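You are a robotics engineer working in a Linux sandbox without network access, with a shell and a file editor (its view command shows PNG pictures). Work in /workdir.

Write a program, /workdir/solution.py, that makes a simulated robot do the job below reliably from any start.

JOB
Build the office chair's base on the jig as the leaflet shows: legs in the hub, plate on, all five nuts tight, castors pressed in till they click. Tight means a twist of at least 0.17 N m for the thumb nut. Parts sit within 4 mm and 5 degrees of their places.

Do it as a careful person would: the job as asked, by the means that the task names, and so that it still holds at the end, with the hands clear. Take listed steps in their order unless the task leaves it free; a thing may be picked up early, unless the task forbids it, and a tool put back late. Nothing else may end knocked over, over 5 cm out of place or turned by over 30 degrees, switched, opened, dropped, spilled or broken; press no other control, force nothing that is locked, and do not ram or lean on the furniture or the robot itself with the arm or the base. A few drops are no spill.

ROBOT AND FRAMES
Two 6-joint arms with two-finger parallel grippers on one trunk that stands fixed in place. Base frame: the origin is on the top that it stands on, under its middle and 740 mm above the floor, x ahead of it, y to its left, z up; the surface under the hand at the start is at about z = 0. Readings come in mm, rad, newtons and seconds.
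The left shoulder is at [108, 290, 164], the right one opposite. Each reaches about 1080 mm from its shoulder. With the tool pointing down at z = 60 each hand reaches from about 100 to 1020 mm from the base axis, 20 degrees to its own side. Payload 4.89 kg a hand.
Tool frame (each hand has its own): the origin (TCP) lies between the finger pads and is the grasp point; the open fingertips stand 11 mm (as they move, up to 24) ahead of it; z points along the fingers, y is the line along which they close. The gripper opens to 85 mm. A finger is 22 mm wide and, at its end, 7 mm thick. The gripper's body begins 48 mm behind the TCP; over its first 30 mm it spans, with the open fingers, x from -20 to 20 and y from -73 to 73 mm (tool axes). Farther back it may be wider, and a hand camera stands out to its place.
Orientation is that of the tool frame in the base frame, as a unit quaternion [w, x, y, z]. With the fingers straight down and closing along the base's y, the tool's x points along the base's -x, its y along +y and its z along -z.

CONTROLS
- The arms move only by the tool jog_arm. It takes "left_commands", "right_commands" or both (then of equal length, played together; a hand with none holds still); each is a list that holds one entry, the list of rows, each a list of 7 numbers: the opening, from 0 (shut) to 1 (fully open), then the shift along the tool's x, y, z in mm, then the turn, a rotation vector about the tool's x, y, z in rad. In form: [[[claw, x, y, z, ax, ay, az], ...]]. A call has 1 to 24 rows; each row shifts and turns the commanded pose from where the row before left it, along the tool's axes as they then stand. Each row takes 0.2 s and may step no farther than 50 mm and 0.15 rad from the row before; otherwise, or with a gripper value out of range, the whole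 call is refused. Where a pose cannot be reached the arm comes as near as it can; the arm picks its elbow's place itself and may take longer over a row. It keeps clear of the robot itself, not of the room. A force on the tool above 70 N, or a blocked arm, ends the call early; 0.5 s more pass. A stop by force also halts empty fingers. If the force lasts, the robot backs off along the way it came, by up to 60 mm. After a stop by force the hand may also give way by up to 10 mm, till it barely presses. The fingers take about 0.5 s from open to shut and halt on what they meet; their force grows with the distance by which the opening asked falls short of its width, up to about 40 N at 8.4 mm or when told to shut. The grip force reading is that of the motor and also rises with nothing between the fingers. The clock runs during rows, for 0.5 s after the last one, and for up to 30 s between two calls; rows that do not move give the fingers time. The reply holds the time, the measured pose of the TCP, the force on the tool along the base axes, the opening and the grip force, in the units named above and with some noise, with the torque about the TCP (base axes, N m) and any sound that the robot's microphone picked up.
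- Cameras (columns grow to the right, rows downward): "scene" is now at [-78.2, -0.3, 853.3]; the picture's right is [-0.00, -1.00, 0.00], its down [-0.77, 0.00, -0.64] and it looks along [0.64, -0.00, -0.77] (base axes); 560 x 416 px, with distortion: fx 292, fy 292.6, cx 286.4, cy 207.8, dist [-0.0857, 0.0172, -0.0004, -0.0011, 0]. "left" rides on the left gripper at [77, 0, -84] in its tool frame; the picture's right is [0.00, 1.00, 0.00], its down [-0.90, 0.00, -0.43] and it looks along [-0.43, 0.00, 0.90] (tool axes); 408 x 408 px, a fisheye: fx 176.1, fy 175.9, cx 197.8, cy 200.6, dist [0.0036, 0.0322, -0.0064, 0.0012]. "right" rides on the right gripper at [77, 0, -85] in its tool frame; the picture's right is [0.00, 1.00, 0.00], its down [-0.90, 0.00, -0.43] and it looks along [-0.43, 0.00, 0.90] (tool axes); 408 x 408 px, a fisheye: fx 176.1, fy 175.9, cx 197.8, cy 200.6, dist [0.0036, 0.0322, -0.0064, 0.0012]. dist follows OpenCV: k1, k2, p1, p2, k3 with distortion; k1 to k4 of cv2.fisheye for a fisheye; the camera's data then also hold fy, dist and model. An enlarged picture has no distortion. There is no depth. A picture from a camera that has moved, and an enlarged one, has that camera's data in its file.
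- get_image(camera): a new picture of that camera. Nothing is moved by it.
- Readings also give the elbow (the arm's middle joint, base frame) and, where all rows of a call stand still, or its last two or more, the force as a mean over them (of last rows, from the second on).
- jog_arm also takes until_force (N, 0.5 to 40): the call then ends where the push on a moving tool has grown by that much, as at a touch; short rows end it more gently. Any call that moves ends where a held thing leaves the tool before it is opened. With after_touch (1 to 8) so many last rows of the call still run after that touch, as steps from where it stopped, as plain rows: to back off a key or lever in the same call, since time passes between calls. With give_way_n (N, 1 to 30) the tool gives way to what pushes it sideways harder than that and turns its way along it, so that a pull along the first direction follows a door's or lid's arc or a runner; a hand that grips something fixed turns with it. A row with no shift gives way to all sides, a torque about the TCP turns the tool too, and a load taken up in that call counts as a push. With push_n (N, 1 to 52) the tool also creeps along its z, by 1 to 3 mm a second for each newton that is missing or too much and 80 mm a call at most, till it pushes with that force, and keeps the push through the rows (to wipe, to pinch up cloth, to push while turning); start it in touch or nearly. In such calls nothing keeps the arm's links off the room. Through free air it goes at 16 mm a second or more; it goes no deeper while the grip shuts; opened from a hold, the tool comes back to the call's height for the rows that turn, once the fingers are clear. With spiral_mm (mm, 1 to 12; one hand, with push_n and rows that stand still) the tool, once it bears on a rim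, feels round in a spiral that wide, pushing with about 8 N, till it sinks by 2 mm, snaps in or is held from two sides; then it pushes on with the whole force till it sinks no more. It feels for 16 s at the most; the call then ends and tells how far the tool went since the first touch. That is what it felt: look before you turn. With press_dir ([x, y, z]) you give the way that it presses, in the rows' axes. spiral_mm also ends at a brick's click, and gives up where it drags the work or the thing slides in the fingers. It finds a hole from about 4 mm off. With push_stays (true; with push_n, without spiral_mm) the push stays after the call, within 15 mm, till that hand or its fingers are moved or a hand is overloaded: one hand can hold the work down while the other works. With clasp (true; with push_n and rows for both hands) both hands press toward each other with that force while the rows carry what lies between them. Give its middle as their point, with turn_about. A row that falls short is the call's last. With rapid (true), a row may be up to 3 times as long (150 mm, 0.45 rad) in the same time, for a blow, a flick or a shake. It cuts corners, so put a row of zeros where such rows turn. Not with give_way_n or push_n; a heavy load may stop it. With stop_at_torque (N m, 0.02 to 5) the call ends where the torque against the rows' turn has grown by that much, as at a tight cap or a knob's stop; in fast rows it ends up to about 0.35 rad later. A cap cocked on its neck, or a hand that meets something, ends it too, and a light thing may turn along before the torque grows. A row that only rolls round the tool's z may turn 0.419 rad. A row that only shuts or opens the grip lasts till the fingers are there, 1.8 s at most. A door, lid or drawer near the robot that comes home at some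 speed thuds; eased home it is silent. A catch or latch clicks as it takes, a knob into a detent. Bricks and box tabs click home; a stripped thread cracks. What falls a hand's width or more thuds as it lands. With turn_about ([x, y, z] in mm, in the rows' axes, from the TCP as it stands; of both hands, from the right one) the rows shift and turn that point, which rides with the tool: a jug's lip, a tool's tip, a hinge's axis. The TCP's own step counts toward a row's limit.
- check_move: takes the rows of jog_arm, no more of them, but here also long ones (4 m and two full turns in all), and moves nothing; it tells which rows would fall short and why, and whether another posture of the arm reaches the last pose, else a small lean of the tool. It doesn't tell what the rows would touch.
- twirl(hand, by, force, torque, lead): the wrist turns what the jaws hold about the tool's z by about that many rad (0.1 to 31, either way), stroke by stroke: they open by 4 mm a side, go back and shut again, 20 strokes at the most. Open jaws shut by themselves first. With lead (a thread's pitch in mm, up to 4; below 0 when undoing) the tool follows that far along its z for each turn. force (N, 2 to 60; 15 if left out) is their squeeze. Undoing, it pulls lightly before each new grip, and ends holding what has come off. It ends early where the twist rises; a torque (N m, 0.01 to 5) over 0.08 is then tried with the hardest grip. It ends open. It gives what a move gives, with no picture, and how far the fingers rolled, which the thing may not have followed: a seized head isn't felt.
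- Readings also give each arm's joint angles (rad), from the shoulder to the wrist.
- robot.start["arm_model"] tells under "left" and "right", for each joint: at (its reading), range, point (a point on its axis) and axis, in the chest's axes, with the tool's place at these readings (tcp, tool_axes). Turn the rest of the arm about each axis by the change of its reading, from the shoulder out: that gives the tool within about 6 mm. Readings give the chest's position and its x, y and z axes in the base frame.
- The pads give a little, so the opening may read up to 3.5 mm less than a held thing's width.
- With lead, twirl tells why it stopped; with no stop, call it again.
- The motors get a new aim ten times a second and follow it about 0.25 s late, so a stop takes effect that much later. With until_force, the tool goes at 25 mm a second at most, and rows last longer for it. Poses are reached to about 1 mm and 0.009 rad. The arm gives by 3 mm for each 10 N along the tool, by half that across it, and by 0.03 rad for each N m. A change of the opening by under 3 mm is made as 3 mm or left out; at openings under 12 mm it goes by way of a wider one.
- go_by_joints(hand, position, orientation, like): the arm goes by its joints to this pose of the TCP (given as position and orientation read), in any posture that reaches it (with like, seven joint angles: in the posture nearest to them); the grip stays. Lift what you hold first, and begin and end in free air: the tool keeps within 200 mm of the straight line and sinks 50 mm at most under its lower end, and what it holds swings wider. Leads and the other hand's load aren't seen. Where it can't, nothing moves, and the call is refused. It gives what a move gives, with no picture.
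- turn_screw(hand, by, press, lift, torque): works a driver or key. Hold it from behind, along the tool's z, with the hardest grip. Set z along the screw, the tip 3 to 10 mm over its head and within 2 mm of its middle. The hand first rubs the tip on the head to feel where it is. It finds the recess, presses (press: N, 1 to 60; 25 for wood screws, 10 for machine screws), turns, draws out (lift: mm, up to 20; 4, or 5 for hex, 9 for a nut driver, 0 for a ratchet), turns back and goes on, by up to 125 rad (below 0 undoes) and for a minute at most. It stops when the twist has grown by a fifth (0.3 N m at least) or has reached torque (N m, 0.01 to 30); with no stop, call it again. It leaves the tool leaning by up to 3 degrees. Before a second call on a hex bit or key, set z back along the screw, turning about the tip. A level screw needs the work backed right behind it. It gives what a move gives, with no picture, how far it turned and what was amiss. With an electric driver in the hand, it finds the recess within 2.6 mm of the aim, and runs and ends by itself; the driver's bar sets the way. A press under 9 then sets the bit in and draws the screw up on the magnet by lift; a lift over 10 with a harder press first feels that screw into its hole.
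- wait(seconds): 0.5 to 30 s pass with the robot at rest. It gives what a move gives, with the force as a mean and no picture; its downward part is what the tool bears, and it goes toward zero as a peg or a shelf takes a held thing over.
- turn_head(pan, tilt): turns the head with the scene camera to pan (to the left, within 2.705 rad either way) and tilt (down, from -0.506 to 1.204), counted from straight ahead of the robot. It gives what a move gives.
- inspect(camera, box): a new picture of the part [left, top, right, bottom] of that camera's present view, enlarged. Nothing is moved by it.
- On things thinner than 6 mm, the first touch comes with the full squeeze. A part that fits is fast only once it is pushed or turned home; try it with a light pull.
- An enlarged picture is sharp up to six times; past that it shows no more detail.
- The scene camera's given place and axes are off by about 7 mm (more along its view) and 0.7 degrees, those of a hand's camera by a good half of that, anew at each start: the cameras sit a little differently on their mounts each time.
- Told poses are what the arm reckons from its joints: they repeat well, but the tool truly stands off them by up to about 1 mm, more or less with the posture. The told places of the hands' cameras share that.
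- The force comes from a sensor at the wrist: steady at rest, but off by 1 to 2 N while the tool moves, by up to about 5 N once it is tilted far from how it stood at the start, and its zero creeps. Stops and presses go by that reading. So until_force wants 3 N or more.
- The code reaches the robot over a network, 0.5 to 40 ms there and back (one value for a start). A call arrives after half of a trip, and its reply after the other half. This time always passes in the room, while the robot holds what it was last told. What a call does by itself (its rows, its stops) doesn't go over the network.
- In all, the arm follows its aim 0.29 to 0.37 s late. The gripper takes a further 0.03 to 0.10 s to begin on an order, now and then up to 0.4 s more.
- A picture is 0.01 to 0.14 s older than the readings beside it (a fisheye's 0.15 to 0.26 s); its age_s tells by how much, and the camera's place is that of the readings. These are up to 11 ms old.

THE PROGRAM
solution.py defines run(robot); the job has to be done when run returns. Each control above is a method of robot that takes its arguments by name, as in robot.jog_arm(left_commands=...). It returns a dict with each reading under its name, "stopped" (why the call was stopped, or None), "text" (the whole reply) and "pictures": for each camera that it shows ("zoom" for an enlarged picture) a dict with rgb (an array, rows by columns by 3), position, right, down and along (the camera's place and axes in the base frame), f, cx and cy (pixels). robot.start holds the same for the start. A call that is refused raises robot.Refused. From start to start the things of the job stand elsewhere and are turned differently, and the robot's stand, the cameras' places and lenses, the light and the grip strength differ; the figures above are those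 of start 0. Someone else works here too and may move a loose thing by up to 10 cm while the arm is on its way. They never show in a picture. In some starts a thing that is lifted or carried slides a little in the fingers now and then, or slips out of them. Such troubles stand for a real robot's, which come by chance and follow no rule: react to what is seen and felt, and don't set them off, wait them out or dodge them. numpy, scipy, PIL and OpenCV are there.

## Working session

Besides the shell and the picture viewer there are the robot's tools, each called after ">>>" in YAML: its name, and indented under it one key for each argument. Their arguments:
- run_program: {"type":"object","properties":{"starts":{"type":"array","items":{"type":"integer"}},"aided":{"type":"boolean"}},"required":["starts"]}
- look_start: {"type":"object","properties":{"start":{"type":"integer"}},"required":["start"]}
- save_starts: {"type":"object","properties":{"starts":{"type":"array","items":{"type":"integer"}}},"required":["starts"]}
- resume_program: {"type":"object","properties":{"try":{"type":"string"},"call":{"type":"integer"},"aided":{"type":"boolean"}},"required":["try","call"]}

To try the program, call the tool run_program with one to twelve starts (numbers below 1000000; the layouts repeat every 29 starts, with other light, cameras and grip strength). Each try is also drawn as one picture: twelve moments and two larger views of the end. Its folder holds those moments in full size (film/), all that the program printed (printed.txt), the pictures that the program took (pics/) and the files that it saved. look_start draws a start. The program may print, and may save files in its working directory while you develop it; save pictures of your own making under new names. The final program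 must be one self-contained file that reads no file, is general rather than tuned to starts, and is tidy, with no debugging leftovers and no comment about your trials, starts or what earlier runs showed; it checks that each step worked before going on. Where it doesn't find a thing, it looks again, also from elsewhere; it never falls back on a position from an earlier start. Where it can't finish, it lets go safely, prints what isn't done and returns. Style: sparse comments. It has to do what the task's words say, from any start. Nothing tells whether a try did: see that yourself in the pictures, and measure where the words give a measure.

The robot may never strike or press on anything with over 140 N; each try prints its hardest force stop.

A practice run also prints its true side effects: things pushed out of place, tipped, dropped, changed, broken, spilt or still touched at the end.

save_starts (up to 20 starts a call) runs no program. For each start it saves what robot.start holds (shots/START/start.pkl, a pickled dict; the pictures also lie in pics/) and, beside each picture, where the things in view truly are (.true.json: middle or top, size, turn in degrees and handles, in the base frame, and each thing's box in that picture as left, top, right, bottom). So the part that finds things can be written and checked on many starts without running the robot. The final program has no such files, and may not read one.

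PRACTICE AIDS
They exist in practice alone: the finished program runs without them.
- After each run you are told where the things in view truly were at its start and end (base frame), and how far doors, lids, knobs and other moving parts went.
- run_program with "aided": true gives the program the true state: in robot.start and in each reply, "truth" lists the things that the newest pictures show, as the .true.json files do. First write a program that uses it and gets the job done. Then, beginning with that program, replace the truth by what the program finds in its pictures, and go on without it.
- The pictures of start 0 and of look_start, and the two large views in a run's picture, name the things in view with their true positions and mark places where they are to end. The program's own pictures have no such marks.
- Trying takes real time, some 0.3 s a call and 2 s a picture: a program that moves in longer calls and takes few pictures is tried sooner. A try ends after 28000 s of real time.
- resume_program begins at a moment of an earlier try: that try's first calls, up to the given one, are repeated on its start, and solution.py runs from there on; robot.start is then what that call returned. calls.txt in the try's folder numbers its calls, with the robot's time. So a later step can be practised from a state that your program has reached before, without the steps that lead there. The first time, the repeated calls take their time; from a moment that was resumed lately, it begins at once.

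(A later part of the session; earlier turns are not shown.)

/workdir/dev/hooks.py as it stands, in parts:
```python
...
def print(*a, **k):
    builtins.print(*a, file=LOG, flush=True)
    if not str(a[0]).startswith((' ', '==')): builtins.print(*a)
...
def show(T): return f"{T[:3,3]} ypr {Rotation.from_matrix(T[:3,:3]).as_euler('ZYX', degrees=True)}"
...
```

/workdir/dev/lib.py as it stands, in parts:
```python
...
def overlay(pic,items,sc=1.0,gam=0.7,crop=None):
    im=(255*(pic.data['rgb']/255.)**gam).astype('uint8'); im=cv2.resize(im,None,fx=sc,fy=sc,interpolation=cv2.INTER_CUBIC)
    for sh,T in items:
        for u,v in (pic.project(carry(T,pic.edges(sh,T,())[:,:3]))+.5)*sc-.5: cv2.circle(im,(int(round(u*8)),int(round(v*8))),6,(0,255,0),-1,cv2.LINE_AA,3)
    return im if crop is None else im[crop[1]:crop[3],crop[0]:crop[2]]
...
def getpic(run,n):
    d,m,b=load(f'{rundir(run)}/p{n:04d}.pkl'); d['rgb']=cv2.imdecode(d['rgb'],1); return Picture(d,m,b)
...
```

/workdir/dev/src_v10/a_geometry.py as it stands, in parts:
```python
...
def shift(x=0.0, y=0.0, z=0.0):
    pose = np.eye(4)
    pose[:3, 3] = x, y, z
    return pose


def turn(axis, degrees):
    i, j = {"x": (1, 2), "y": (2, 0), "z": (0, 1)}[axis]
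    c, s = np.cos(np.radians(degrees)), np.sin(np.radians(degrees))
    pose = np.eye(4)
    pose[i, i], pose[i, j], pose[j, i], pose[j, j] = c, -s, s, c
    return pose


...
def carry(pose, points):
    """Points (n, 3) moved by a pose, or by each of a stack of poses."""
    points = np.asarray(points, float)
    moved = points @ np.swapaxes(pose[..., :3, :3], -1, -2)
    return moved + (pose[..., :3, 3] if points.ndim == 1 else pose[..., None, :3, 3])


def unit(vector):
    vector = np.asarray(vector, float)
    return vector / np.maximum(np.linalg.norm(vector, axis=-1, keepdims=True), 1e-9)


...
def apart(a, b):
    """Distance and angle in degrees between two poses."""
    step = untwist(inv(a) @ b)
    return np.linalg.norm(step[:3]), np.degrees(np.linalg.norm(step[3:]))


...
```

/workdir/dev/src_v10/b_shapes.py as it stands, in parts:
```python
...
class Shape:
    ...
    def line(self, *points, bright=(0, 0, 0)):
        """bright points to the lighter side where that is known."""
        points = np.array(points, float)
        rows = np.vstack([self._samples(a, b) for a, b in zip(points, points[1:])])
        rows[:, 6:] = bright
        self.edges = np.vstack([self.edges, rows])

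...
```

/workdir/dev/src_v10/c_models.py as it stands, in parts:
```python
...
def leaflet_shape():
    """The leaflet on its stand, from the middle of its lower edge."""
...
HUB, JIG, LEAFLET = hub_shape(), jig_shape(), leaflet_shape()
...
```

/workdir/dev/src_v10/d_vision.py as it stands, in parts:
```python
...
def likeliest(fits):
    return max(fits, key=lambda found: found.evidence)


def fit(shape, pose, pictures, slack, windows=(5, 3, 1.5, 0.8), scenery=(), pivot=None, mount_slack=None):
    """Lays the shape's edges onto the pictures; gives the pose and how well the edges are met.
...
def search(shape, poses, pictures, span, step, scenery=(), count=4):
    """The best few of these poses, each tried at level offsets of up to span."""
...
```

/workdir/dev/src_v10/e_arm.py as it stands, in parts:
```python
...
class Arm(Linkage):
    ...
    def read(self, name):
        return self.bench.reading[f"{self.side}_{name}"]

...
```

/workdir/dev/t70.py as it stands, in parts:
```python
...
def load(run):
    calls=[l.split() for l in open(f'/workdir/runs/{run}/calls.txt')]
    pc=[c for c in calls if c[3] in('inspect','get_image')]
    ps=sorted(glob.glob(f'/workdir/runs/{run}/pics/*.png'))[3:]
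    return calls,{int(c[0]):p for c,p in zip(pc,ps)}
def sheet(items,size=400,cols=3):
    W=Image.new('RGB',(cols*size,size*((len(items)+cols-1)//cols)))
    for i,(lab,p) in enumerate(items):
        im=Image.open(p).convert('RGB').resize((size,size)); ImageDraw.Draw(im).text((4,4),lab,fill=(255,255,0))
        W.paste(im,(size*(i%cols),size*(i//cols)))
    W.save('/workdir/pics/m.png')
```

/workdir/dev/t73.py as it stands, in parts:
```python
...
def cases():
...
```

```bash
cd /workdir/dev && cat hooks.py; cat src/g_grasps.py
```

```text
# ---- dev hooks
import pickle, time, base64, zlib, sys, traceback
np.set_printoptions(precision=1, suppress=True, linewidth=220)
import builtins, warnings
warnings.simplefilter('ignore')
LOG = open('log.txt', 'w')
def print(*a, **k):
    builtins.print(*a, file=LOG, flush=True)
    if not str(a[0]).startswith((' ', '==')): builtins.print(*a)
_call = Bench.call
NCALL = [0]
VERBOSE = [False]
DEG = np.array([1, 1, 1, 57.3, 57.3, 57.3])
T0 = time.time()
def call(self, control, **a):
    try: r = _call(self, control, **a)
    finally: NCALL[0] += 1
    if r.get('stopped') or r.get('heard') or 'push_n' in a or control == 'twirl' or VERBOSE[0] and control not in ('inspect', 'get_image'):
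        side = 'left' if ('left_commands' in a or a.get('hand') == 'left' or a.get('camera') == 'left') else 'right'
        extra = [l[:150] for l in r['text'].split('\n') if not l.startswith(('left_', 'right_', 'chest', 'head', 'time:', 'truth', 'left joints allow', 'right joints allow'))]
        extra = [l.replace('the force on the tool changed by as much as was asked', 'TOUCH').split('; the commanded')[0] for l in extra]
        g = self.reading
        print(f"    #{NCALL[0]} t={r['time']} {control} {({k: v for k, v in a.items() if 'commands' not in k and k != 'press_dir'})} p={g[side+'_position']} F={g[side+'_ft_force']} w={g[side+'_gripper_width']} g={g[side+'_grasp_force']} {extra}")
    return r
Bench.call = call
_pic = Picture.__init__
def pinit(self, data, mount, balls):
    _pic(self, data, mount, balls); self.n = NCALL[0]
    d = dict(data); d['rgb'] = cv2.imencode('.jpg', d['rgb'], [cv2.IMWRITE_JPEG_QUALITY, 98])[1]
    pickle.dump((d, mount, balls), open(f'p{NCALL[0]:04d}.pkl', 'wb'))
Picture.__init__ = pinit
NAMES = {LEG: 'leg', PLATE: 'plate', NUT: 'nut', CASTOR: 'castor'}
ALLN = {**NAMES, HUB: 'hub', LEAFLET: 'leaflet', JIG: 'jig'}
def show(T): return f"{T[:3,3]} ypr {Rotation.from_matrix(T[:3,:3]).as_euler('ZYX', degrees=True)}"
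def checkpoint(j, label):
    b = j.bench; parts = [t for t in b.things if t.shape in NAMES]
    st = dict(hub=b.hub.pose, leaflet=b.leaflet.pose, home=j.leaflet_home, left=len(j.steps), mounts=[a.mount for a in b.arms], n=NCALL[0],
              lenses={h: (b.lenses[h]['cx'], b.lenses[h]['cy'], b.lenses[h]['f']) for h in ('left', 'right')},
              things=[(NAMES[t.shape], t.pose, t.loose) for t in parts],
              dislikes=[(a.side, NAMES[s], k, j.dislikes[a, g]) for a in b.arms for s in NAMES for k, g in enumerate(GRASPS[s]) if j.dislikes[a, g]],
              arms=[(a.claw, a.aim, parts.index(a.load) if a.load in parts else None, a.hold) for a in b.arms])
    pickle.dump(st, open(f'cp_{label}.pkl', 'wb'))
def restore(j):
    b = j.bench; st = pickle.loads(zlib.decompress(base64.b64decode(STATE))); NCALL[0] = st['n']; shapes = {v: k for k, v in NAMES.items()}
    b.set_hub(st['hub']); b.leaflet.pose = st['leaflet']; j.leaflet_home = st['home']; del j.steps[:len(j.steps) - st['left']]
    ts = [Thing(shapes[n], T, l) for n, T, l in st['things']]; b.things += ts
    b.lenses = {h: dict(cx=c[0], cy=c[1], f=c[2], rgb=range(408)) for h, c in st['lenses'].items()}
    for side, s, k, v in st['dislikes']: j.dislikes[getattr(b, side), GRASPS[shapes[s]][k]] = v
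    for a, m, (claw, aim, load, hold) in zip(b.arms, st['mounts'], st['arms']):
        a.mount, a.claw, a.aim, a.hold = m, claw, aim, hold; a.load = None if load is None else ts[load]
        if a.load: a.grasp = Grasp(inv(hold), a.width, 0)
BENCH = [None]
def near(shape, pose):
    c = carry(pose, shape.centre); ts = [t for t in BENCH[0].reading.get('truth', []) if ALLN.get(shape, '?') in t['name']]
    if not ts: return ''
    t = min(ts, key=lambda t: norm(t['centre'] - c))
    return f"| est-true {c - t['centre']} yaw {t['yaw']} tilt {t['tilt']}"
_rec = Bench.recognise
def rec(self, kind, point, pictures, scenery):
    t0 = time.time(); r = _rec(self, kind, point, pictures, scenery); pose, share, ev = r
    print('    recognise', kind.name, [p.n for p in pictures], '->', show(pose), f'{share:.2f} {ev:.0f}', near(kind.shape, pose), f'{time.time()-t0:.1f}s'); return r
Bench.recognise = rec
_fit = fit
def fit(shape, pose, pictures, *a, **k):
    r = _fit(shape, pose, pictures, *a, **k); f = sys._getframe(1)
    while f.f_code.co_name in ('<listcomp>', '<genexpr>', 'likeliest'): f = f.f_back
    who = f.f_code.co_name
    if who in ('check_seats', 'fitted', 'study', 'glance', 'measure_hold', 'hover', 'tighten', 'find_leaflet', 'calibrate', 'confirm'):
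        step = untwist(inv(pose) @ r.pose) * DEG; step[:3] = carry(r.pose, shape.centre) - carry(pose, shape.centre)
        print('   ', who, ALLN[shape], [p.n for p in pictures], step, f'{r.share:.2f} {r.evidence:.0f}', near(shape, r.pose) if shape in NAMES else show(r.pose) if who != 'hover' else '')
    return r
def logged(cls, method, text=lambda *a: '', after=None):
    f = getattr(cls, method)
    def g(*a, **k):
        print(f'  {method} #{NCALL[0]}', text(*a)); r = f(*a, **k)
        if after: print('   ->', after(r, *a))
        return r
    setattr(cls, method, g)
def about_move(j):
    m = j.move
    return '' if m is None else f'cost {m.cost:.1f} w {m.grasp.width} g {show(m.grasp.pose)} to {"table" if m.place.base is None else "seat"} {show(m.place.pose)}'
logged(Hands, 'take', lambda j, arm, thing, grasp: f'{arm.side} {name(thing)} at {thing.centre} {about_move(j)}', lambda r, j, arm, *a: f'width {arm.width}')
logged(Hands, 'insert', after=lambda r, j, arm, place: f'depth {untwist(inv(place.pose) @ arm.pose @ arm.hold) * DEG}')
for m in ('start_thread', 'set_down', 'press_home', 'tighten', 'slide_leaflet'): logged(Hands, m)
logged(Job, 'lay_down')
logged(Hands, 'look_at', lambda j, p, d, t=0: f"{p} {d} {t}")
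logged(Job, 'put_aside', lambda j, t: f'{name(t)} {t.centre}')
logged(Job, 'make_room', lambda j, m, *a: f'cost {m.cost:.1f}')
_attempt = Job.attempt
def attempt(self, label, *a):
    checkpoint(self, label.replace(' ', '')); b = self.bench
    print(f'== {label} call {NCALL[0]} t={b.reading["time"]} real {time.time()-T0:.0f} missing', [b.missing(k) for k in KINDS.values()], flush=True)
    if STOP and label.startswith(STOP): return False
    return _attempt(self, label, *a)
Job.attempt = attempt
_init = Job.__init__
def init(self, robot):
    _init(self, robot); BENCH[0] = self.bench
    if STATE: restore(self)
Job.__init__ = init
STOP = None
logged(Hands, 'swivel', after=lambda r, j, arm, place: f'{r} F {arm.read("ft_force")} T {arm.read("ft_torque")}')
_weigh = Arm.weigh
def weigh(self):
    r = _weigh(self); print(f'    weigh #{NCALL[0]} p={self.read("position")} F={self.read("ft_force")}'); return r
Arm.weigh = weigh
_grip = Arm.grip
def grip(self, width):
    r = _grip(self, width)
    if width == 0: print(f'    grip #{NCALL[0]} w={self.width} F={self.read("ft_force")} T={self.read("ft_torque")} {r}')
    return r
Arm.grip = grip
for _m in ('recover', 'get_bearings', 'fit_leg', 'fit_plate', 'fit_nut', 'fit_castor', 'tidy_up'):
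    def _wrap(f):
        def g(*a, **k):
            try: return f(*a, **k)
            except Trouble: raise
            except Exception: print('NUMERIC', traceback.format_exc()); raise
        return g
    setattr(Job, _m, _wrap(getattr(Job, _m)))


# ---------------------------------------------------------------- grasps and plans

REGRASP_COST = 6.0
FLATS = 48.0


@dataclass(eq=False)
class Grasp:
    pose: np.ndarray
    width: float
    cost: float


def pinches(contact, width, reach, tilt, cost=0.0, turned_cost=0.0):
    """The two grasps, half a turn apart, that close along the y of contact with the fingertips reach beyond it."""
    pose = contact @ turn("y", tilt) @ shift(z=reach - fingertip(width))
    return [Grasp(pose, width, cost), Grasp(pose @ turn("z", 180), width, cost + turned_cost)]


def leg_grasps():
    for x, z, width, cost in ((112, -11, 47.3, 0), (135, -8, 45.4, 1), (158, -5, 43.4, 3)):
        for tilt in range(-50, 60, 10):
            yield from pinches(shift(x, 0, z) @ DOWN, width, 10, tilt, cost + abs(tilt) / 25, turned_cost=2)
    for (roll, width), tilt in itertools.product(((90, 37.5), (-90, 37.5), (180, 46.3)), (-55, -45, -30, 0, 30, 45)):
        yield from pinches(shift(124, 0, -14.3) @ turn("y", -6.9) @ turn("x", roll) @ DOWN, width, 10, tilt, 1)
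    yield from pinches(shift(245, 0, 4) @ DOWN, 35.6, 12, 90, 1)


def plate_grasps():
    for angle, tilt in itertools.product(range(0, 180, 18), range(-48, 60, 12)):
        reach = (5.7 - 11 * np.sin(np.radians(abs(tilt)))) / np.cos(np.radians(tilt))
        yield from pinches(turn("z", angle) @ shift(z=10) @ DOWN, 55, reach, tilt, abs(tilt) / 12 + (tilt / 30) ** 4)


def nut_grasps():
    for angle, tilt in itertools.product(np.arange(0, 180, 22.5), (0, -20, 20, -40, 40, -55, 55, -90, 90, 180)):
        cost = 0.5 * (tilt != 0) + 0.5 * (angle % 45 == 0)
        yield from pinches(turn("z", angle) @ shift(z=15) @ DOWN, 24, 8 if tilt == 0 else 3, tilt, cost)
    for angle, tilt in itertools.product(np.arange(0, 180, 22.5), (-125, 125)):
        yield from pinches(turn("z", angle) @ shift(z=6.6) @ DOWN, 24, 5.5, tilt, 1)
    for angle, aside in itertools.product(range(0, 180, 15), (-5, 5)):
        yield from pinches(turn("z", angle) @ shift(aside, 0, 15) @ DOWN, 24, 1, 0, 4)


def castor_grasps():
    for tilt in range(-180, 180, 15):
        yield from pinches(shift(12, 0, 35) @ DOWN, FLATS, 14, tilt, turned_cost=1)
        yield from pinches(shift(20, 0, 29) @ turn("z", 90) @ DOWN, 57, 12, tilt, 1)
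        for slope in (35, 55, 80):
            yield from pinches(shift(*AXLE) @ turn("y", slope) @ shift(1.75) @ turn("z", 90) @ DOWN, 53.5, 12, tilt, 2.5)
    for tilt in (-55, -50):
        yield from pinches(shift(12, 0, 35) @ DOWN, FLATS, 14, tilt, turned_cost=1)
    for slope, tilt in itertools.product(range(0, 165, 15), (-90, 90)):
        yield from pinches(shift(*AXLE) @ turn("y", slope) @ shift(1.75) @ turn("z", 90) @ DOWN, 53.5, -8, tilt, 4)
    for slope, side, tilt in itertools.product((-60, -45, -30, 90), (-1, 1), (0, 30, 55, 125, 150, 180)):
        yield from pinches(shift(*AXLE) @ turn("y", slope) @ shift(0, 21 * side) @ turn("z", 90) @ DOWN, 53.5, 4, side * tilt, 6)


def leaflet_grasps():
    for y, tilt in itertools.product(range(-160, 161, 40), (-30, 0, 30)):
        yield from pinches(shift(-152.5, y, 263) @ turn("y", -30.2) @ turn("z", 90) @ DOWN, 26, 25, tilt, abs(y) / 50 + abs(tilt) / 30)


def fitting(shape, grasps):
    """Those grasps in which the opened hand keeps clear of the part itself."""
    part = [Thing(shape, np.eye(4))]
    return [grasp for grasp in grasps if all(
        gap(placed(grasp.pose @ shift(z=-back), hand_balls(grasp.width + PLAY)), part).min() > 0.9 for back in (0, 12, 25))]


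GRASPS = {shape: fitting(shape, grasps()) for shape, grasps in (
    (LEG, leg_grasps), (PLATE, plate_grasps), (NUT, nut_grasps), (CASTOR, castor_grasps), (LEAFLET, leaflet_grasps))}
Place = namedtuple("Place", "pose base cost", defaults=(None, 0.0))
Move = namedtuple("Move", "cost thing arm grasp place")
Drag = namedtuple("Drag", "gain arm tool step")


def without(things, unwanted):
    return [thing for thing in things if thing is not unwanted]


def awkwardness(arm, shape, poses, grasps, things):
    """For each pose of a part and each grasp, the cost of taking it from there or of putting it there."""
    tools = np.array(poses)[:, None] @ np.array([grasp.pose for grasp in grasps]).reshape(-1, 4, 4)
    slant = 180 - lean(tools)
    gaps = np.where(slant < 78, 8.0, -np.inf)
    widths = np.broadcast_to([grasp.width for grasp in grasps], gaps.shape)
    roll = np.zeros(gaps.shape)
    for back, up in ((0, 0), (BACK, 0), (0, BACK), (BACK / 2, 0), (0, BACK / 2)):
        for width in np.unique(widths):
            chosen = (widths == width) & (gaps > 0.5)
            if chosen.any():
                moved = shift(z=up) @ tools[chosen] @ shift(z=-back)
                gaps[chosen] = np.minimum(gaps[chosen], arm.clearance(moved, width + PLAY, things, most=8.0))
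                roll[chosen] = np.maximum(roll[chosen], abs(arm.solve(moved)[0][:, 5]))
    chosen = np.nonzero(gaps > 0.5)
    links = arm.balls(arm.solve(tools[chosen])[0])
    links[..., :3] = carry(inv(poses)[chosen[0]], links[..., :3])
    to_part = gap(links.reshape(-1, 4), [Thing(shape, np.eye(4))], 28.0).reshape(links.shape[:2])
    gaps[chosen] = np.minimum(gaps[chosen], to_part.min(1) / 2 - 6)
    return np.where((gaps > 0.5) & (roll < 2.96), (slant / 40) ** 2 + 10 / gaps.clip(0.5) - 1.25 + 8 * (roll - 2.55).clip(0), np.inf)


def best_drag(bench, part):
    """The drag that opens the part to most grasps: how many more, the arm, its pose on the part's top and the step."""
    arms, things, grasps = bench.arms, without(bench.things, part), GRASPS[part.shape]
    skin = placed(shift(z=3) @ part.pose, part.shape.skin())
    top = shift(*part.centre[:2], tops(part.centre[None], [part])[0])
    tools = np.array([top @ turn("z", angle) @ turn("y", tilt) @ turn("z", roll) @ DOWN @ shift(z=-fingertip(0) - tilt / 7)
                      for tilt in (0, 25, 50) for angle in range(0, 360, 30) for roll in (0, 90, 180, 270)[:4 if tilt else 1]])
    now = sum(np.isfinite(awkwardness(arm, part.shape, [part.pose], grasps, things)).sum() for arm in arms)
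    best = Drag(0, None, None, None)
    for angle, distance in itertools.product(range(0, 360, 30), (25, 50, 80)):
        step = carry(turn("z", angle), (distance, 0, 0))
        steps = between(np.eye(4), shift(*step), np.linspace(0, 1, 7))
        margin = (carry(inv(bench.jig.pose), part.centre + step)[:2, None] - TABLE) * (1, -1)
        if margin.min() < 40 or gap(placed(steps, skin).reshape(-1, 4), things).min() < min(0, gap(skin, things).min()) - 1.5:
            continue
        gain = sum(np.isfinite(awkwardness(arm, part.shape, [steps[-1] @ part.pose], grasps, things)).sum() for arm in arms) - now
        for arm in arms:
            poses = np.vstack([steps[:, None] @ tools, steps[::6, None] @ tools @ shift(z=-BACK)])
            if gain > best.gain:
                room = arm.clearance(poses.reshape(-1, 4, 4), 0, things, most=6.0).reshape(poses.shape[:2]).min(0)
                if room.max() > 2.5:
                    best = Drag(gain, arm, tools[np.argmax(room + lean(tools) / 20 - 99 * (room <= 2.5))], step)
    return best


def plan(arms, things, parts, goals, stops, dislikes):
    """The first move of the cheapest way to get one of the parts to a goal; it may be taken anew at the stops."""
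    shape, places = parts[0].shape, goals + stops
    grasps = GRASPS[shape]
    own = np.array([[grasp.cost + dislikes[arm, grasp] for grasp in grasps] for arm in arms])
    take = own + [[awkwardness(arm, shape, [part.pose], grasps, without(things, part))[0] for arm in arms] for part in parts]
    put = np.full((len(places), *own.shape), np.inf)
    for k, arm in enumerate(arms):
        useful = np.flatnonzero((take[:, k].min(0) < np.inf) | bool(stops and take.min() < np.inf))
        put[:, k, useful] = awkwardness(arm, shape, [place.pose for place in places], [grasps[g] for g in useful],
                                        things if len(parts) > 1 else without(things, parts[0]))
    put += np.array([place.cost for place in places])[:, None, None]
    onward = np.r_[np.zeros(len(goals)), np.full(len(stops), np.inf)]
    for _ in range(3):
        in_hand = (put + onward[:, None, None]).min(0)
        onward[len(goals):] = (put[len(goals):] + own + in_hand).min((1, 2)) + REGRASP_COST
    costs = take[:, None] + put + onward[:, None, None]
    t, p, k, g = np.unravel_index(np.argmin(costs), costs.shape)
    return Move(costs[t, p, k, g], parts[t], arms[k], grasps[g], places[p])
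```

```bash
cd /workdir/dev && cat > t74.py <<'EOF'
import sys
exec(open('t73.py').read().split("if __name__")[0])
OLD=LEAFLET
def new_shape():
    shape=leaflet_shape()
    sheet_=shift(z=4)@turn('y',-30.2)
    for figure in ([(-197,202),(-162,233),(-107,220),(-110,179),(-165,169)],[(-85,54),(-43,94),(32,82),(29,27),(-45,13)],
                   [(79,51),(97,107),(154,107),(172,51),(125,18)],[(-197,275),(-197,295),(-32,295),(-32,275)]):
        c=carry(sheet_,np.c_[np.zeros(len(figure)),figure])
        for a,b in zip(c,np.roll(c,1,0)):
            shape.line(a,b,bright=unit((a+b)/2-c.mean(0)))
    return shape
NEW=new_shape()
def find(S,P,ex,count=1):
    poses=search(S,[ex@turn('z',a) for a in range(-24,25,3)],P,200,10)
    return likeliest(fit(S,p,P,(10,10,.1,.1,.1,2),(14,10,7)) for p in (*poses[:count],ex))
if __name__=='__main__':
  for run,ns,T in cases():
    out=[]
    for S,c in ((OLD,1),(NEW,4)):
      for n in ns[1:]:
        P=[getpic(run,k) for k in n]
        r=find(S,P,shift(30,-20)@T@turn('z',7),c); d=apart(r.pose,T)
        out.append(f"{d[0]:5.1f} {d[1]:4.1f} sh {r.share:.2f} ev {r.evidence:4.0f}")
    print(run,' | '.join(out),flush=True)
EOF
timeout 560 python3 t74.py
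```

```text
(45, 12)   0.8  0.2 sh 0.63 ev   25 |   1.2  0.3 sh 0.63 ev   48
(45, 13)   0.3  0.1 sh 0.68 ev   31 |   1.9  0.3 sh 0.72 ev   75
(45, 17)   0.3  0.1 sh 0.66 ev   27 |   0.8  0.1 sh 0.71 ev   70
(45, 29)   0.3  0.1 sh 0.78 ev   41 |   0.2  0.1 sh 0.77 ev   80
(45, 31)   1.0  0.2 sh 0.82 ev   50 |   1.5  0.4 sh 0.79 ev   92
(45, 34)   0.1  0.1 sh 0.74 ev   39 |   0.5  0.1 sh 0.76 ev   85
(45, 4)   1.3  0.4 sh 0.65 ev   25 |   0.5  0.1 sh 0.72 ev   72
(45, 40)   0.3  0.1 sh 0.70 ev   30 |   0.4  0.2 sh 0.70 ev   62
(45, 44)   0.1  0.1 sh 0.85 ev   51 |   0.3  0.1 sh 0.80 ev   89
(45, 6)   0.3  0.1 sh 0.78 ev   46 |   0.4  0.1 sh 0.77 ev   85
(45, 7)   0.2  0.1 sh 0.82 ev   51 |   0.4  0.1 sh 0.76 ev   86
(45, 9)   0.2  0.1 sh 0.74 ev   40 |   0.6  0.2 sh 0.76 ev   85
(46, 30)   0.5  0.2 sh 0.83 ev   45 |   0.9  0.2 sh 0.74 ev   75
(46, 32)   0.2  0.1 sh 0.82 ev   48 |   0.7  0.2 sh 0.78 ev   87
(46, 35)   0.9  0.4 sh 0.78 ev   45 |   0.2  0.1 sh 0.75 ev   83
(46, 37)   0.5  0.2 sh 0.77 ev   38 |   0.8  0.2 sh 0.76 ev   83
(46, 39)   0.4  0.1 sh 0.73 ev   35 |   0.5  0.1 sh 0.74 ev   74
(46, 43)   0.2  0.1 sh 0.80 ev   46 |   0.3  0.1 sh 0.77 ev   86
(46, 44)   0.3  0.2 sh 0.73 ev   35 |   0.7  0.2 sh 0.75 ev   79
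(46, 45)   0.1  0.1 sh 0.82 ev   50 |   0.4  0.2 sh 0.77 ev   83
(46, 6)   0.6  0.2 sh 0.77 ev   44 |   0.6  0.1 sh 0.74 ev   78
(46, 66)   0.9  0.3 sh 0.81 ev   50 |   1.0  0.3 sh 0.78 ev   91
(46, 7)   0.2  0.1 sh 0.79 ev   47 |   0.4  0.1 sh 0.75 ev   83
(46, 73)   0.1  0.1 sh 0.70 ev   32 |   0.6  0.1 sh 0.73 ev   72
(47, 0)   0.5  0.2 sh 0.85 ev   48 |   0.7  0.2 sh 0.77 ev   83
(47, 1)   0.4  0.2 sh 0.70 ev   29 |   1.0  0.2 sh 0.72 ev   71
(47, 10)   0.4  0.1 sh 0.74 ev   36 |   0.7  0.2 sh 0.74 ev   76
(47, 11)   0.3  0.1 sh 0.82 ev   48 |   0.4  0.2 sh 0.77 ev   80
(47, 12)   0.1  0.1 sh 0.69 ev   32 |   0.2  0.2 sh 0.67 ev   59
(47, 2)   0.2  0.1 sh 0.75 ev   39 |   0.6  0.2 sh 0.77 ev   85
(47, 3)   0.4  0.3 sh 0.70 ev   28 |   0.5  0.1 sh 0.75 ev   81
(47, 4)   0.4  0.2 sh 0.71 ev   34 |   0.1  0.1 sh 0.76 ev   83
(47, 5)   0.8  0.2 sh 0.79 ev   46 |   0.3  0.1 sh 0.78 ev   92
(47, 6)   0.2  0.1 sh 0.78 ev   45 |   0.4  0.1 sh 0.74 ev   79
(47, 8)   0.5  0.2 sh 0.77 ev   42 |   0.9  0.2 sh 0.75 ev   83
(47, 9)   0.2  0.2 sh 0.71 ev   35 |   0.5  0.2 sh 0.75 ev   81
(48, 29)   0.2  0.1 sh 0.78 ev   41 |   0.4  0.0 sh 0.77 ev   80
(48, 30)   0.5  0.3 sh 0.85 ev   47 |   1.0  0.2 sh 0.72 ev   70
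(48, 31)   0.1  0.1 sh 0.76 ev   41 |   0.8  0.3 sh 0.77 ev   86
(48, 33)   0.2  0.2 sh 0.61 ev   21 |   1.4  0.4 sh 0.70 ev   68
(48, 34)   1.2  0.4 sh 0.75 ev   36 |   0.5  0.2 sh 0.75 ev   83
(48, 36)   0.4  0.1 sh 0.62 ev   24 |   0.5  0.2 sh 0.72 ev   75
(48, 38)   0.1  0.1 sh 0.75 ev   41 |   0.5  0.2 sh 0.76 ev   84
(48, 40)   0.6  0.2 sh 0.68 ev   27 |   0.6  0.3 sh 0.71 ev   65
(48, 41)   0.3  0.1 sh 0.68 ev   30 |   1.1  0.2 sh 0.75 ev   80
(48, 42)   0.6  0.3 sh 0.67 ev   23 |   1.1  0.3 sh 0.73 ev   75
(48, 45)   0.0  0.1 sh 0.68 ev   32 |   0.6  0.3 sh 0.75 ev   80
(48, 46)   1.2  0.3 sh 0.82 ev   50 |   1.1  0.3 sh 0.76 ev   83
(50, 18)   0.4  0.2 sh 0.65 ev   20 |   1.2  0.3 sh 0.71 ev   66
(50, 20)   0.6  0.1 sh 0.74 ev   41 |   0.3  0.1 sh 0.75 ev   82
(50, 24)   0.3  0.1 sh 0.74 ev   37 |   0.9  0.2 sh 0.76 ev   85
(50, 26)   0.2  0.1 sh 0.62 ev   22 |   1.4  0.5 sh 0.70 ev   65
(50, 27)   0.3  0.1 sh 0.84 ev   51 |   0.2  0.1 sh 0.76 ev   80
(50, 48)  13.4  1.9 sh 0.31 ev  -22 |   7.4  2.4 sh 0.32 ev  -40
(50, 50)   0.9  0.2 sh 0.75 ev   41 |   0.6  0.1 sh 0.76 ev   82
(50, 51)   0.9  0.2 sh 0.75 ev   43 |   0.8  0.1 sh 0.75 ev   84
(50, 54)   0.5  0.2 sh 0.85 ev   56 |   0.4  0.2 sh 0.82 ev  104
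(50, 57)   0.1  0.1 sh 0.87 ev   57 |   0.2  0.0 sh 0.82 ev   95
(50, 76)   0.5  0.2 sh 0.70 ev   28 |   1.0  0.2 sh 0.72 ev   69
(50, 82)   0.4  0.2 sh 0.61 ev   19 |   1.1  0.3 sh 0.70 ev   70
(51, 116)   1.7  0.5 sh 0.47 ev    2 |   0.5  0.3 sh 0.63 ev   45
(51, 117)   0.4  0.2 sh 0.70 ev   28 |   1.0  0.2 sh 0.73 ev   71
(51, 118)   0.2  0.1 sh 0.80 ev   47 |   0.7  0.2 sh 0.77 ev   87
(51, 119)  15.1  0.9 sh 0.23 ev  -32 |   0.6  0.3 sh 0.55 ev   27
(51, 120)   0.3  0.1 sh 0.83 ev   53 |   0.3  0.1 sh 0.78 ev   91
(51, 121)   0.4  0.2 sh 0.70 ev   31 |   0.7  0.2 sh 0.70 ev   68
(51, 122)   0.3  0.2 sh 0.69 ev   33 |   0.2  0.0 sh 0.71 ev   72
(51, 123)   2.0  0.7 sh 0.52 ev    7 |   0.5  0.1 sh 0.59 ev   37
(51, 124)   2.2  0.5 sh 0.65 ev   27 |   1.8  0.3 sh 0.67 ev   62
(51, 125)   0.5  0.2 sh 0.64 ev   23 |   1.2  0.3 sh 0.70 ev   67
(51, 126)   0.4  0.1 sh 0.69 ev   32 |   0.3  0.1 sh 0.72 ev   69
(51, 127)   0.5  0.2 sh 0.77 ev   38 |   0.3  0.1 sh 0.77 ev   82
```

```bash
cd /workdir/dev && cat > t75.py <<'EOF'
exec(open('t74.py').read().split("if __name__")[0])
run,ns,T=[c for c in cases() if c[0]==(50,48)][0]
print(ns,show(T), show(load('leaflets.pkl')[48%29]))
P=[getpic(run,k) for k in ns[1]]
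r=find(NEW,P,T,4); print(show(r.pose),r.share)
sheet([overlay(p,[(NEW,r.pose)],1.6) for p in P],2)
EOF
python3 t75.py; grep find_leaflet ../runs/050_start48/log.txt | head
```

```text
    find_leaflet leaflet [0, 0, 0] [ 0.6  2.8 -0.   0.1  0.  -0.5] 0.48 4 [491.7  61.1  -0.1] ypr [-3.3  0.   0.1]
    find_leaflet leaflet [0, 0, 0] [ 0.8  2.2 -0.   0.   0.1 -0.3] 0.17 -42 [451.9 100.9  -0.1] ypr [-0.   0.1  0. ]
    find_leaflet leaflet [3, 6] [ 3.6 -0.8  0.1  0.  -0.4  0.6] 0.21 -50 [486.2  61.4   0.8] ypr [-2.7 -0.4  0. ]
    find_leaflet leaflet [3, 6] [-3.5  0.2  0.1 -0.  -0.2  1. ] 0.25 -35 [488.8  63.    0.5] ypr [-2.3 -0.2 -0. ]
    find_leaflet leaflet [47, 50] [ 4.4  0.3  0.  -0.  -0.2 -0.5] 0.54 10 [493.6  62.4   0.4] ypr [-2.8 -0.2 -0. ]
    find_leaflet leaflet [47, 50] [ 4.4  0.3  0.  -0.  -0.2 -0.5] 0.54 10 [493.6  62.4   0.4] ypr [-2.8 -0.2 -0. ]Traceback (most recent call last):
  File "/workdir/dev/t75.py", line 1, in <module>
    exec(open('t74.py').read().split("if __name__")[0])
    ~~~~^^^^^^^^^^^^^^^^^^^^^^^^^^^^^^^^^^^^^^^^^^^^^^^
  File "<string>", line 2
    exec(open('t73.py').read().split("
                                     ^
SyntaxError: unterminated string literal (detected at line 2)
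```

View /workdir/pics/m.png

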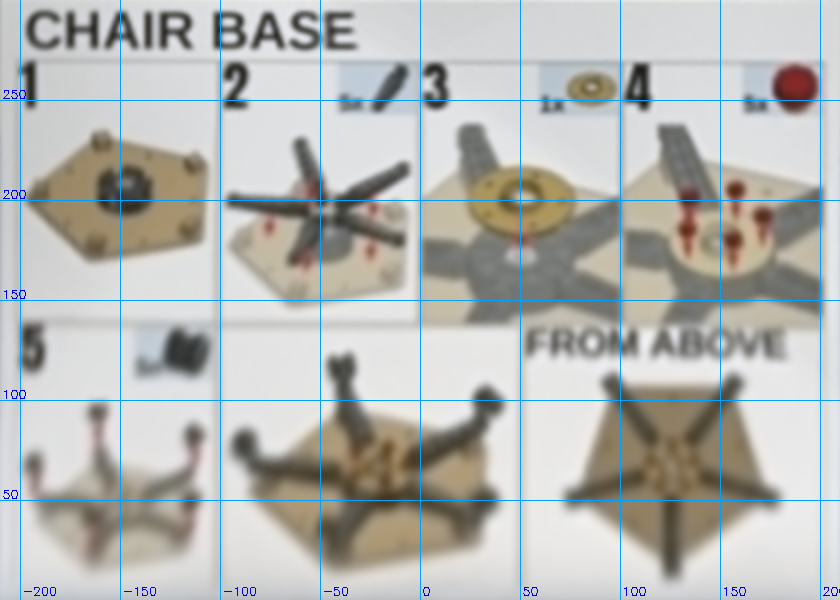

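```bash
cd /workdir/dev && cat > t75.py <<'EOF'
from t74 import *
run,ns,T=[c for c in cases() if c[0]==(50,48)][0]
print(ns,show(T), show(load('leaflets.pkl')[48%29]))
P=[getpic(run,k) for k in ns[1]]
r=find(NEW,P,T,4); print(show(r.pose),r.share)
sheet([overlay(p,[(NEW,r.pose)],1.6) for p in P],2)
EOF
python3 t75.py
```

```text
Traceback (most recent call last):
  File "/workdir/dev/t75.py", line 3, in <module>
    print(ns,show(T), show(load('leaflets.pkl')[48%29]))
                           ~~~~~~~~~~~~~~~~~~~~^^^^^^^
KeyError: 19
```

View /workdir/pics/m.png

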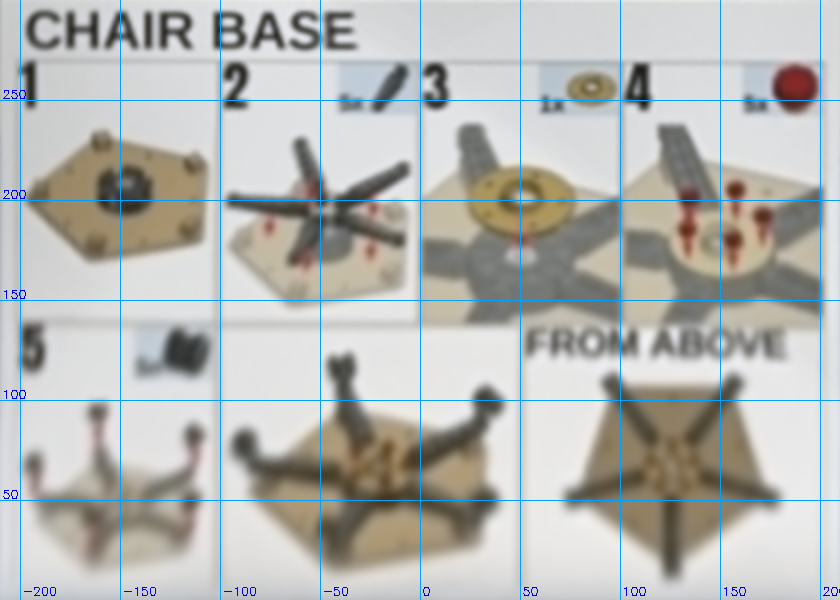

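```bash
cd /workdir/dev && sed -i "s/, show(load('leaflets.pkl')\[48%29\])//" t75.py && python3 t75.py
```

```text
[[3, 6], [47, 50]] [493.6  62.4   0. ] ypr [-2.8  0.   0. ]
[498.1   68.78   0.16] ypr [-0.12 -0.09  0.02] 0.3082760274410248
```

View /workdir/pics/m.png

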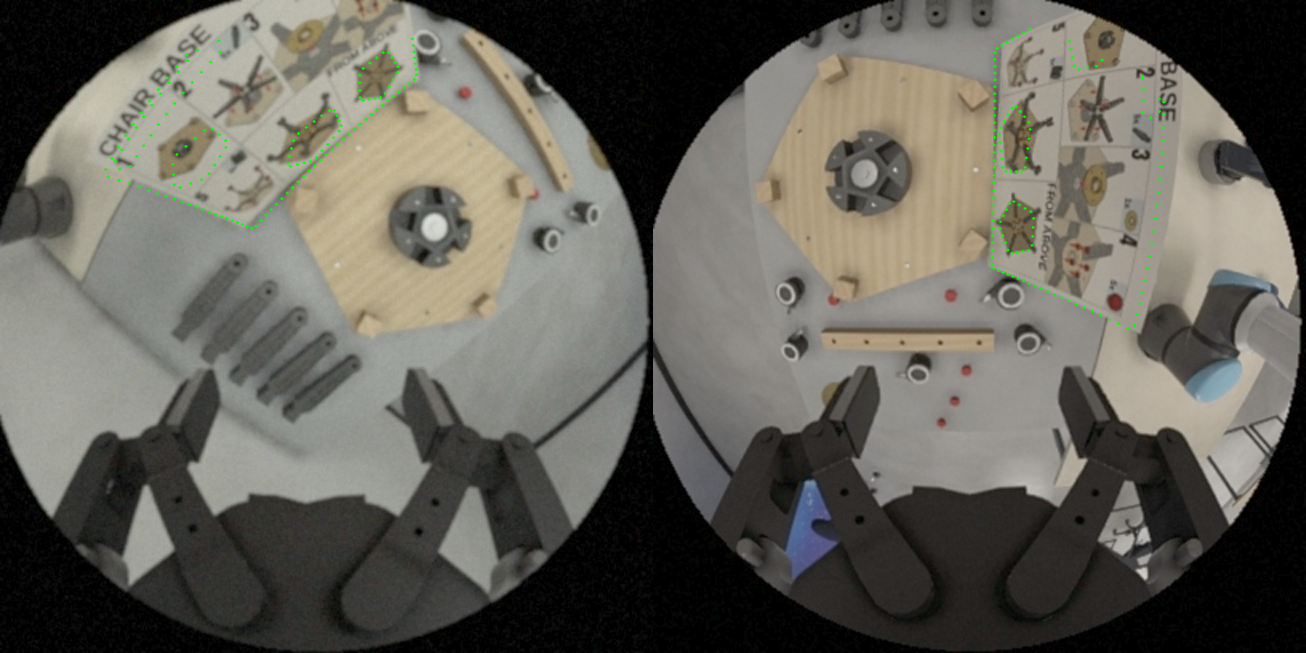

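```bash
cd /workdir/dev && cat > t75.py <<'EOF'
from t74 import *
run,ns,T=[c for c in cases() if c[0]==(50,48)][0]
P=[getpic(run,k) for k in ns[1]]
rs=[fit(NEW,T@shift(x,0,z)@turn('y',a),P,(10,10,10,2,5,2),(14,10,7,5)) for x in(-10,0,10) for z in (0,12) for a in (0,5,10,15)]
rs.sort(key=lambda r:-r.evidence)
for r in rs[:5]: print(show(r.pose),round(r.share,2),round(r.evidence))
r=rs[0]
sheet([overlay(p,[(NEW,r.pose)],1.6) for p in P],2)
EOF
python3 t75.py; ls ../shots | tr '\n' ' '; grep -n "slide_leaflet\|leaflet" ../runs/050_start48/log.txt | head -20; ls ../runs/049_start19 | head -30
```

```text
[495.27  63.01  14.67] ypr [-2.6  -3.19  0.03] 0.82 99
[495.28  63.    14.69] ypr [-2.6  -3.19  0.02] 0.82 99
[495.28  62.98  14.66] ypr [-2.6  -3.21  0.03] 0.82 97
[495.27  63.    14.66] ypr [-2.6  -3.19  0.04] 0.81 96
[495.25  63.    14.74] ypr [-2.6  -3.16  0.04] 0.82 96
0 1 10 11 12 13 14 15 16 17 2 3 4 5 6 7 8 9 2:    find_leaflet leaflet [0, 0, 0] [ 0.6  2.8 -0.   0.1  0.  -0.5] 0.48 4 [491.7  61.1  -0.1] ypr [-3.3  0.   0.1]
3:    find_leaflet leaflet [0, 0, 0] [ 0.8  2.2 -0.   0.   0.1 -0.3] 0.17 -42 [451.9 100.9  -0.1] ypr [-0.   0.1  0. ]
4:    find_leaflet leaflet [3, 6] [ 3.6 -0.8  0.1  0.  -0.4  0.6] 0.21 -50 [486.2  61.4   0.8] ypr [-2.7 -0.4  0. ]
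5:    find_leaflet leaflet [3, 6] [-3.5  0.2  0.1 -0.  -0.2  1. ] 0.25 -35 [488.8  63.    0.5] ypr [-2.3 -0.2 -0. ]
24:    find_leaflet leaflet [47, 50] [ 4.4  0.3  0.  -0.  -0.2 -0.5] 0.54 10 [493.6  62.4   0.4] ypr [-2.8 -0.2 -0. ]
25:    find_leaflet leaflet [47, 50] [ 4.4  0.3  0.  -0.  -0.2 -0.5] 0.54 10 [493.6  62.4   0.4] ypr [-2.8 -0.2 -0. ]
calls.txt
film
film.png
pics
printed.txt
solution.py
```

View /workdir/pics/m.png

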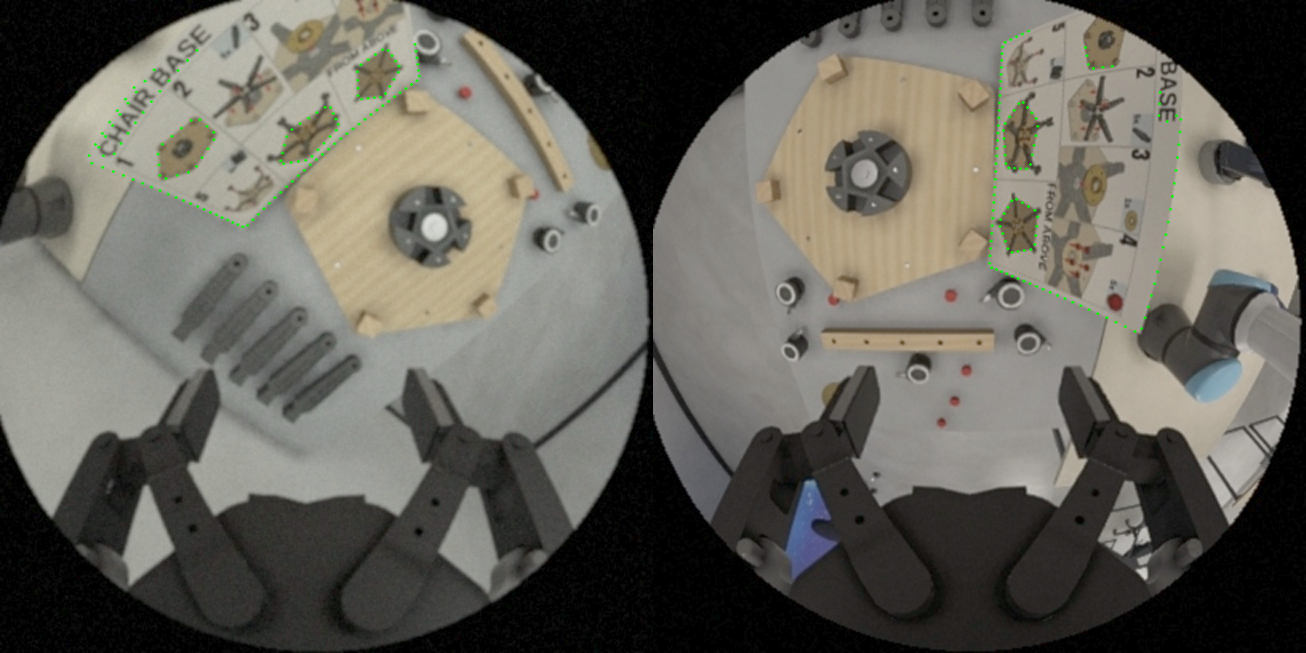

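```bash
cd /workdir/dev && cat > t76.py <<'EOF'
import glob,re,numpy as np
n=0
for f in sorted(glob.glob('../runs/04[6-8]*/log.txt')+glob.glob('../runs/05*/log.txt')):
    t=open(f).read()
    if '== castor' not in t: continue
    t=t[t.index('== castor'):]
    for m in re.finditer(r"  insert #(\d+) \n(.*?)(?=\n  [a-z]|\n==|\Z)",t,re.S):
        n+=1
        b=m[2]
        if 'spiral' not in b: continue
        out=[]
        for l in b.split('\n'):
            if 'jog_arm' in l:
                p=re.search(r"p=\[(.*?)\] F=\[(.*?)\]",l); 
                out.append(('S ' if 'spiral_mm' in l else 'T ')+' '.join(f"{float(x):.1f}" for x in p[1].replace(',',' ').split())+(' CLICK' if 'click' in l or 'snap' in l.split('] w=')[-1] else ''))
            if '-> depth' in l: out.append(l.strip())
        z=[np.array(o.split()[1:4],float) for o in out if o[0] in 'ST']
        print(f[8:21],m[1],' | '.join(o[0]+str(np.round(zz-z[-1],1))+('CLICK' if 'CLICK' in o else '') for o,zz in zip(out,z)), out[-1][8:] if 'depth' in out[-1] else 'FAIL')
print(n)
EOF
python3 t76.py | cut -c1-230 | tail -70
```

```text
046_start30/l 535 T[ 1.9  0.5 20.4] | S[0. 0. 0.]  [-0.7 -2.1  2.8 -0.1 -0.1  3.1]
046_start30/l 644 T[-0.1  0.3 21.5] | S[0. 0. 0.]  [-4.9  1.2  4.3  0.4  4.   0.5]
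046_start37/l 462 T[ 4.1  7.8 25.5] | S[ 3.1  8.2 13.6] | T[ 3.   8.3 13.5] | T[ 4.6  7.4 25.7] | S[ 6.6 15.7 13.8] | T[ 6.7 16.2 13.5] | T[ 2.9  2.9 29.8] | S[0. 0. 0.] FAIL
046_start37/l 509 T[-3.2 -0.3 31.5] | S[0. 0. 0.] FAIL
046_start37/l 572 T[-0.4 -1.1 17.9] | S[0. 0. 0.]  [ 1.   0.5  3.2 -0.3 -0.5  2.3]
046_start43/l 516 T[ 8.  -4.9 13.7] | S[13.6 -4.3  4.1] | T[ 7.5 -3.7 14.1] | S[ 3.2 -2.5  3. ] | T[ 3.2 -3.2  2.5] | T[ 0.1 -2.  19.9] | S[0. 0. 0.]  [-3.6  0.7  3.2 -0.2  1.  -1.1]
046_start45/l 574 T[ 0.8 -0.2 19.3] | S[0. 0. 0.]  [-0.8  1.4  3.   0.1  0.1  1.1]
046_start66/l 508 T[ 3.2  0.1 19. ] | S[0. 0. 0.]  [-2.1  5.3  3.1 -0.1 -0.3 -1.9]
046_start66/l 558 T[ 0.2 -0.7 19.7] | S[0. 0. 0.]  [-0.8  0.5  3.4 -0.2  0.3  0.2]
046_start73/l 500 T[-1.9  0.2 19.4] | S[0. 0. 0.]  [2.3 1.5 2.5 1.9 0.2 0.3]
048_start31/l 552 T[ 1.5 -2.9 20.8] | S[0. 0. 0.]  [-1.4  3.1  3.2  0.4  1.9  0.4]
048_start31/l 620 T[-2.6  0.9 17.3] | S[0. 0. 0.]  [-0.5 -1.3  1.6  0.4 -1.2  0.5]
048_start31/l 656 T[-1.7 -0.3 19.9] | S[0. 0. 0.]  [-0.1  0.7  3.1  0.   2.5 -0.4]
048_start33/l 1003 T[ 1.3 -0.3 19.4] | S[0. 0. 0.]  [ 2.1  2.3  3.1  0.8 -0.4  0.1]
048_start33/l 1293 T[-1.3  0.8 19.5] | S[0. 0. 0.]  [-0.7  0.7  2.5  0.4  0.6  0.5]
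048_start34/l 627 T[-3.1  1.1 19.1] | S[0. 0. 0.]  [ 0.5 -0.1  3.6  1.3 -0.4 -1.4]
048_start38/l 832 T[ 0.5 -0.8 20.1] | S[0. 0. 0.]  [-0.4  1.1  3.3  0.   0.5 -0.2]
048_start40/l 689 T[-2.8 -0.3 19.9] | S[0. 0. 0.]  [ 0.7  2.3  2.4  0.   0.1 -0.2]
048_start40/l 753 T[ 2.2 -1.6 19.5] | S[0. 0. 0.]  [-0.7  1.   3.2  0.4  0.2 -0.9]
048_start41/l 1067 T[ 4.4 -1.3 17.9] | S[0. 0. 0.]  [-1.9 -2.   2.5  0.1 -0.1  1.6]
048_start42/l 697 T[-23.  -11.5  13.1] | S[-23.4 -11.6  12.1] | T[-22.2 -11.6  10.2] | S[-19.2 -12.1   3.7] | T[0. 0. 0.] FAIL
048_start46/l 731 T[-1.7 -0.2 19.9] | S[0. 0. 0.]  [-1.4 -0.9  2.6  0.2  0.1  0.1]
050_start18/l 539 T[-1.3 -0.6 19.3] | S[0. 0. 0.]  [-0.5  2.6  2.5  2.   0.   0.1]
050_start20/l 458 T[ 2.6 -0.3 22. ] | S[0. 0. 0.]  [-3.3  4.   3.   1.4  1.7  0.3]
050_start20/l 575 T[-0.5 -1.3 20.8] | S[0. 0. 0.]  [-1.3  3.4  3.3  0.9  1.4 -0.1]
050_start24/l 555 T[ 2.9  2.5 19.8] | S[0. 0. 0.]  [-0.1  3.4  2.1 -0.2  0.6 -0. ]
050_start26/l 594 T[-2.5  0.8 19.8] | S[0. 0. 0.]  [ 2.1  0.3  3.5 -0.1  1.7 -0.9]
050_start27/l 423 T[ 1.9 -1.4 19.9] | S[ 1.8 -1.8 19.4] | T[ 2.8 -0.3 19.4] | S[0. 0. 0.]  [-4.8 -1.8  6.  -0.3  3.9  0.5]
050_start48/l 454 T[ 2.9  2.2 14.1] | S[0. 0. 0.]  [-3.   1.6  2.   0.1  0.8 -1.7]
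050_start48/l 627 T[-0.1  1.6 14.7] | S[0. 0. 0.]  [-1.9  0.7  3.1 -0.3  1.1 -0.6]
050_start50/l 523 T[ 0.4  1.5 16. ] | S[-1.6 -0.7  4.5] | T[-2.2 -0.9  4.8] | S[ 0.4 -1.2  4.5] | T[0. 0. 0.]  [-0.9  1.3  8.6 -0.4  0.2  0.3]
050_start50/l 582 T[ 1.8 -0.1 20.4] | S[0. 0. 0.]  [-0.5  2.7  3.4  0.4  1.9  0.6]
050_start50/l 628 T[-1.2  0.1 19.2] | S[0. 0. 0.]  [ 0.7 -3.1  2.  -0.1 -0.9 -0.3]
050_start57/l 454 T[ 1.7  1.5 21.4] | S[0. 0. 0.]  [-3.3 -1.7  3.3 -0.   1.8  0.2]
050_start57/l 492 T[ 1.9 -0.2 20.1] | S[0. 0. 0.]  [-2.8  1.   3.6  0.7  1.1 -0.1]
050_start76/l 465 T[-0.7 -1.5 20.4] | S[0. 0. 0.]  [-1.5  0.2  3.3  0.5  1.3  0.1]
050_start76/l 496 T[3.9 0.8 6.5] | S[0. 0. 0.]  [ -1.2 -11.7   8.7 -20.1   1.7 -10.4]
050_start76/l 522 T[-1.8 -0.7 18.3] | S[0. 0. 0.]  [-0.3  1.4  3.4 -0.6  0.8 -3.1]
050_start76/l 656 T[-1.5  0.3 20.9] | S[0. 0. 0.]  [-1.6  1.3  3.2 -0.4  1.7 -0. ]
051_start116/ 441 T[ 1.5  0.9 20.9] | S[0. 0. 0.]  [-2.3  1.8  3.2  2.   3.   0.1]
051_start116/ 526 T[-2.2 -0.6 20.7] | S[0. 0. 0.]CLICK  [ 0.8  1.6  1.2 -0.2 -0.2  0.2]
051_start116/ 566 T[-1.7  2.  19.5] | S[0. 0. 0.]  [-1.2  2.7  2.4  0.   0.3 -0.6]
051_start118/ 384 T[ 1.  -0.9 19.9] | S[0. 0. 0.]  [-1.8  0.9  2.1 -0.3 -0.2 -0. ]
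051_start118/ 418 T[-3.2  3.5 33.9] | S[0. 0. 0.]  [ -2.7 -16.5   3.  -31.6   3.7 -11.9]
051_start121/ 550 T[-2.5 -1.4 20.6] | S[0. 0. 0.]  [ 0.6  1.7  3.2 -0.2  2.5 -0.2]
051_start123/ 604 T[-3.8  1.4 19.8] | S[0. 0. 0.]  [ 0.7  1.   2.9 -0.6  0.1 -0.9]
051_start123/ 671 T[ 0.1  2.8 13.5] | S[0. 0. 0.]  [-1.2  2.5  8.2 -0.   0.3  0.7]
051_start124/ 532 T[-2.  -1.2 19.4] | S[0. 0. 0.]  [-0.2  2.7  3.4  0.2  0.8  0.2]
051_start124/ 598 T[-0.3  1.1 19.6] | S[0. 0. 0.]  [-1.5  1.3  2.1  2.  -0.4  0.6]
051_start126/ 534 T[-0.5 -0.2 19. ] | S[0. 0. 0.]  [ 0.9  1.1  2.4  0.  -1.3 -0.3]
248
```

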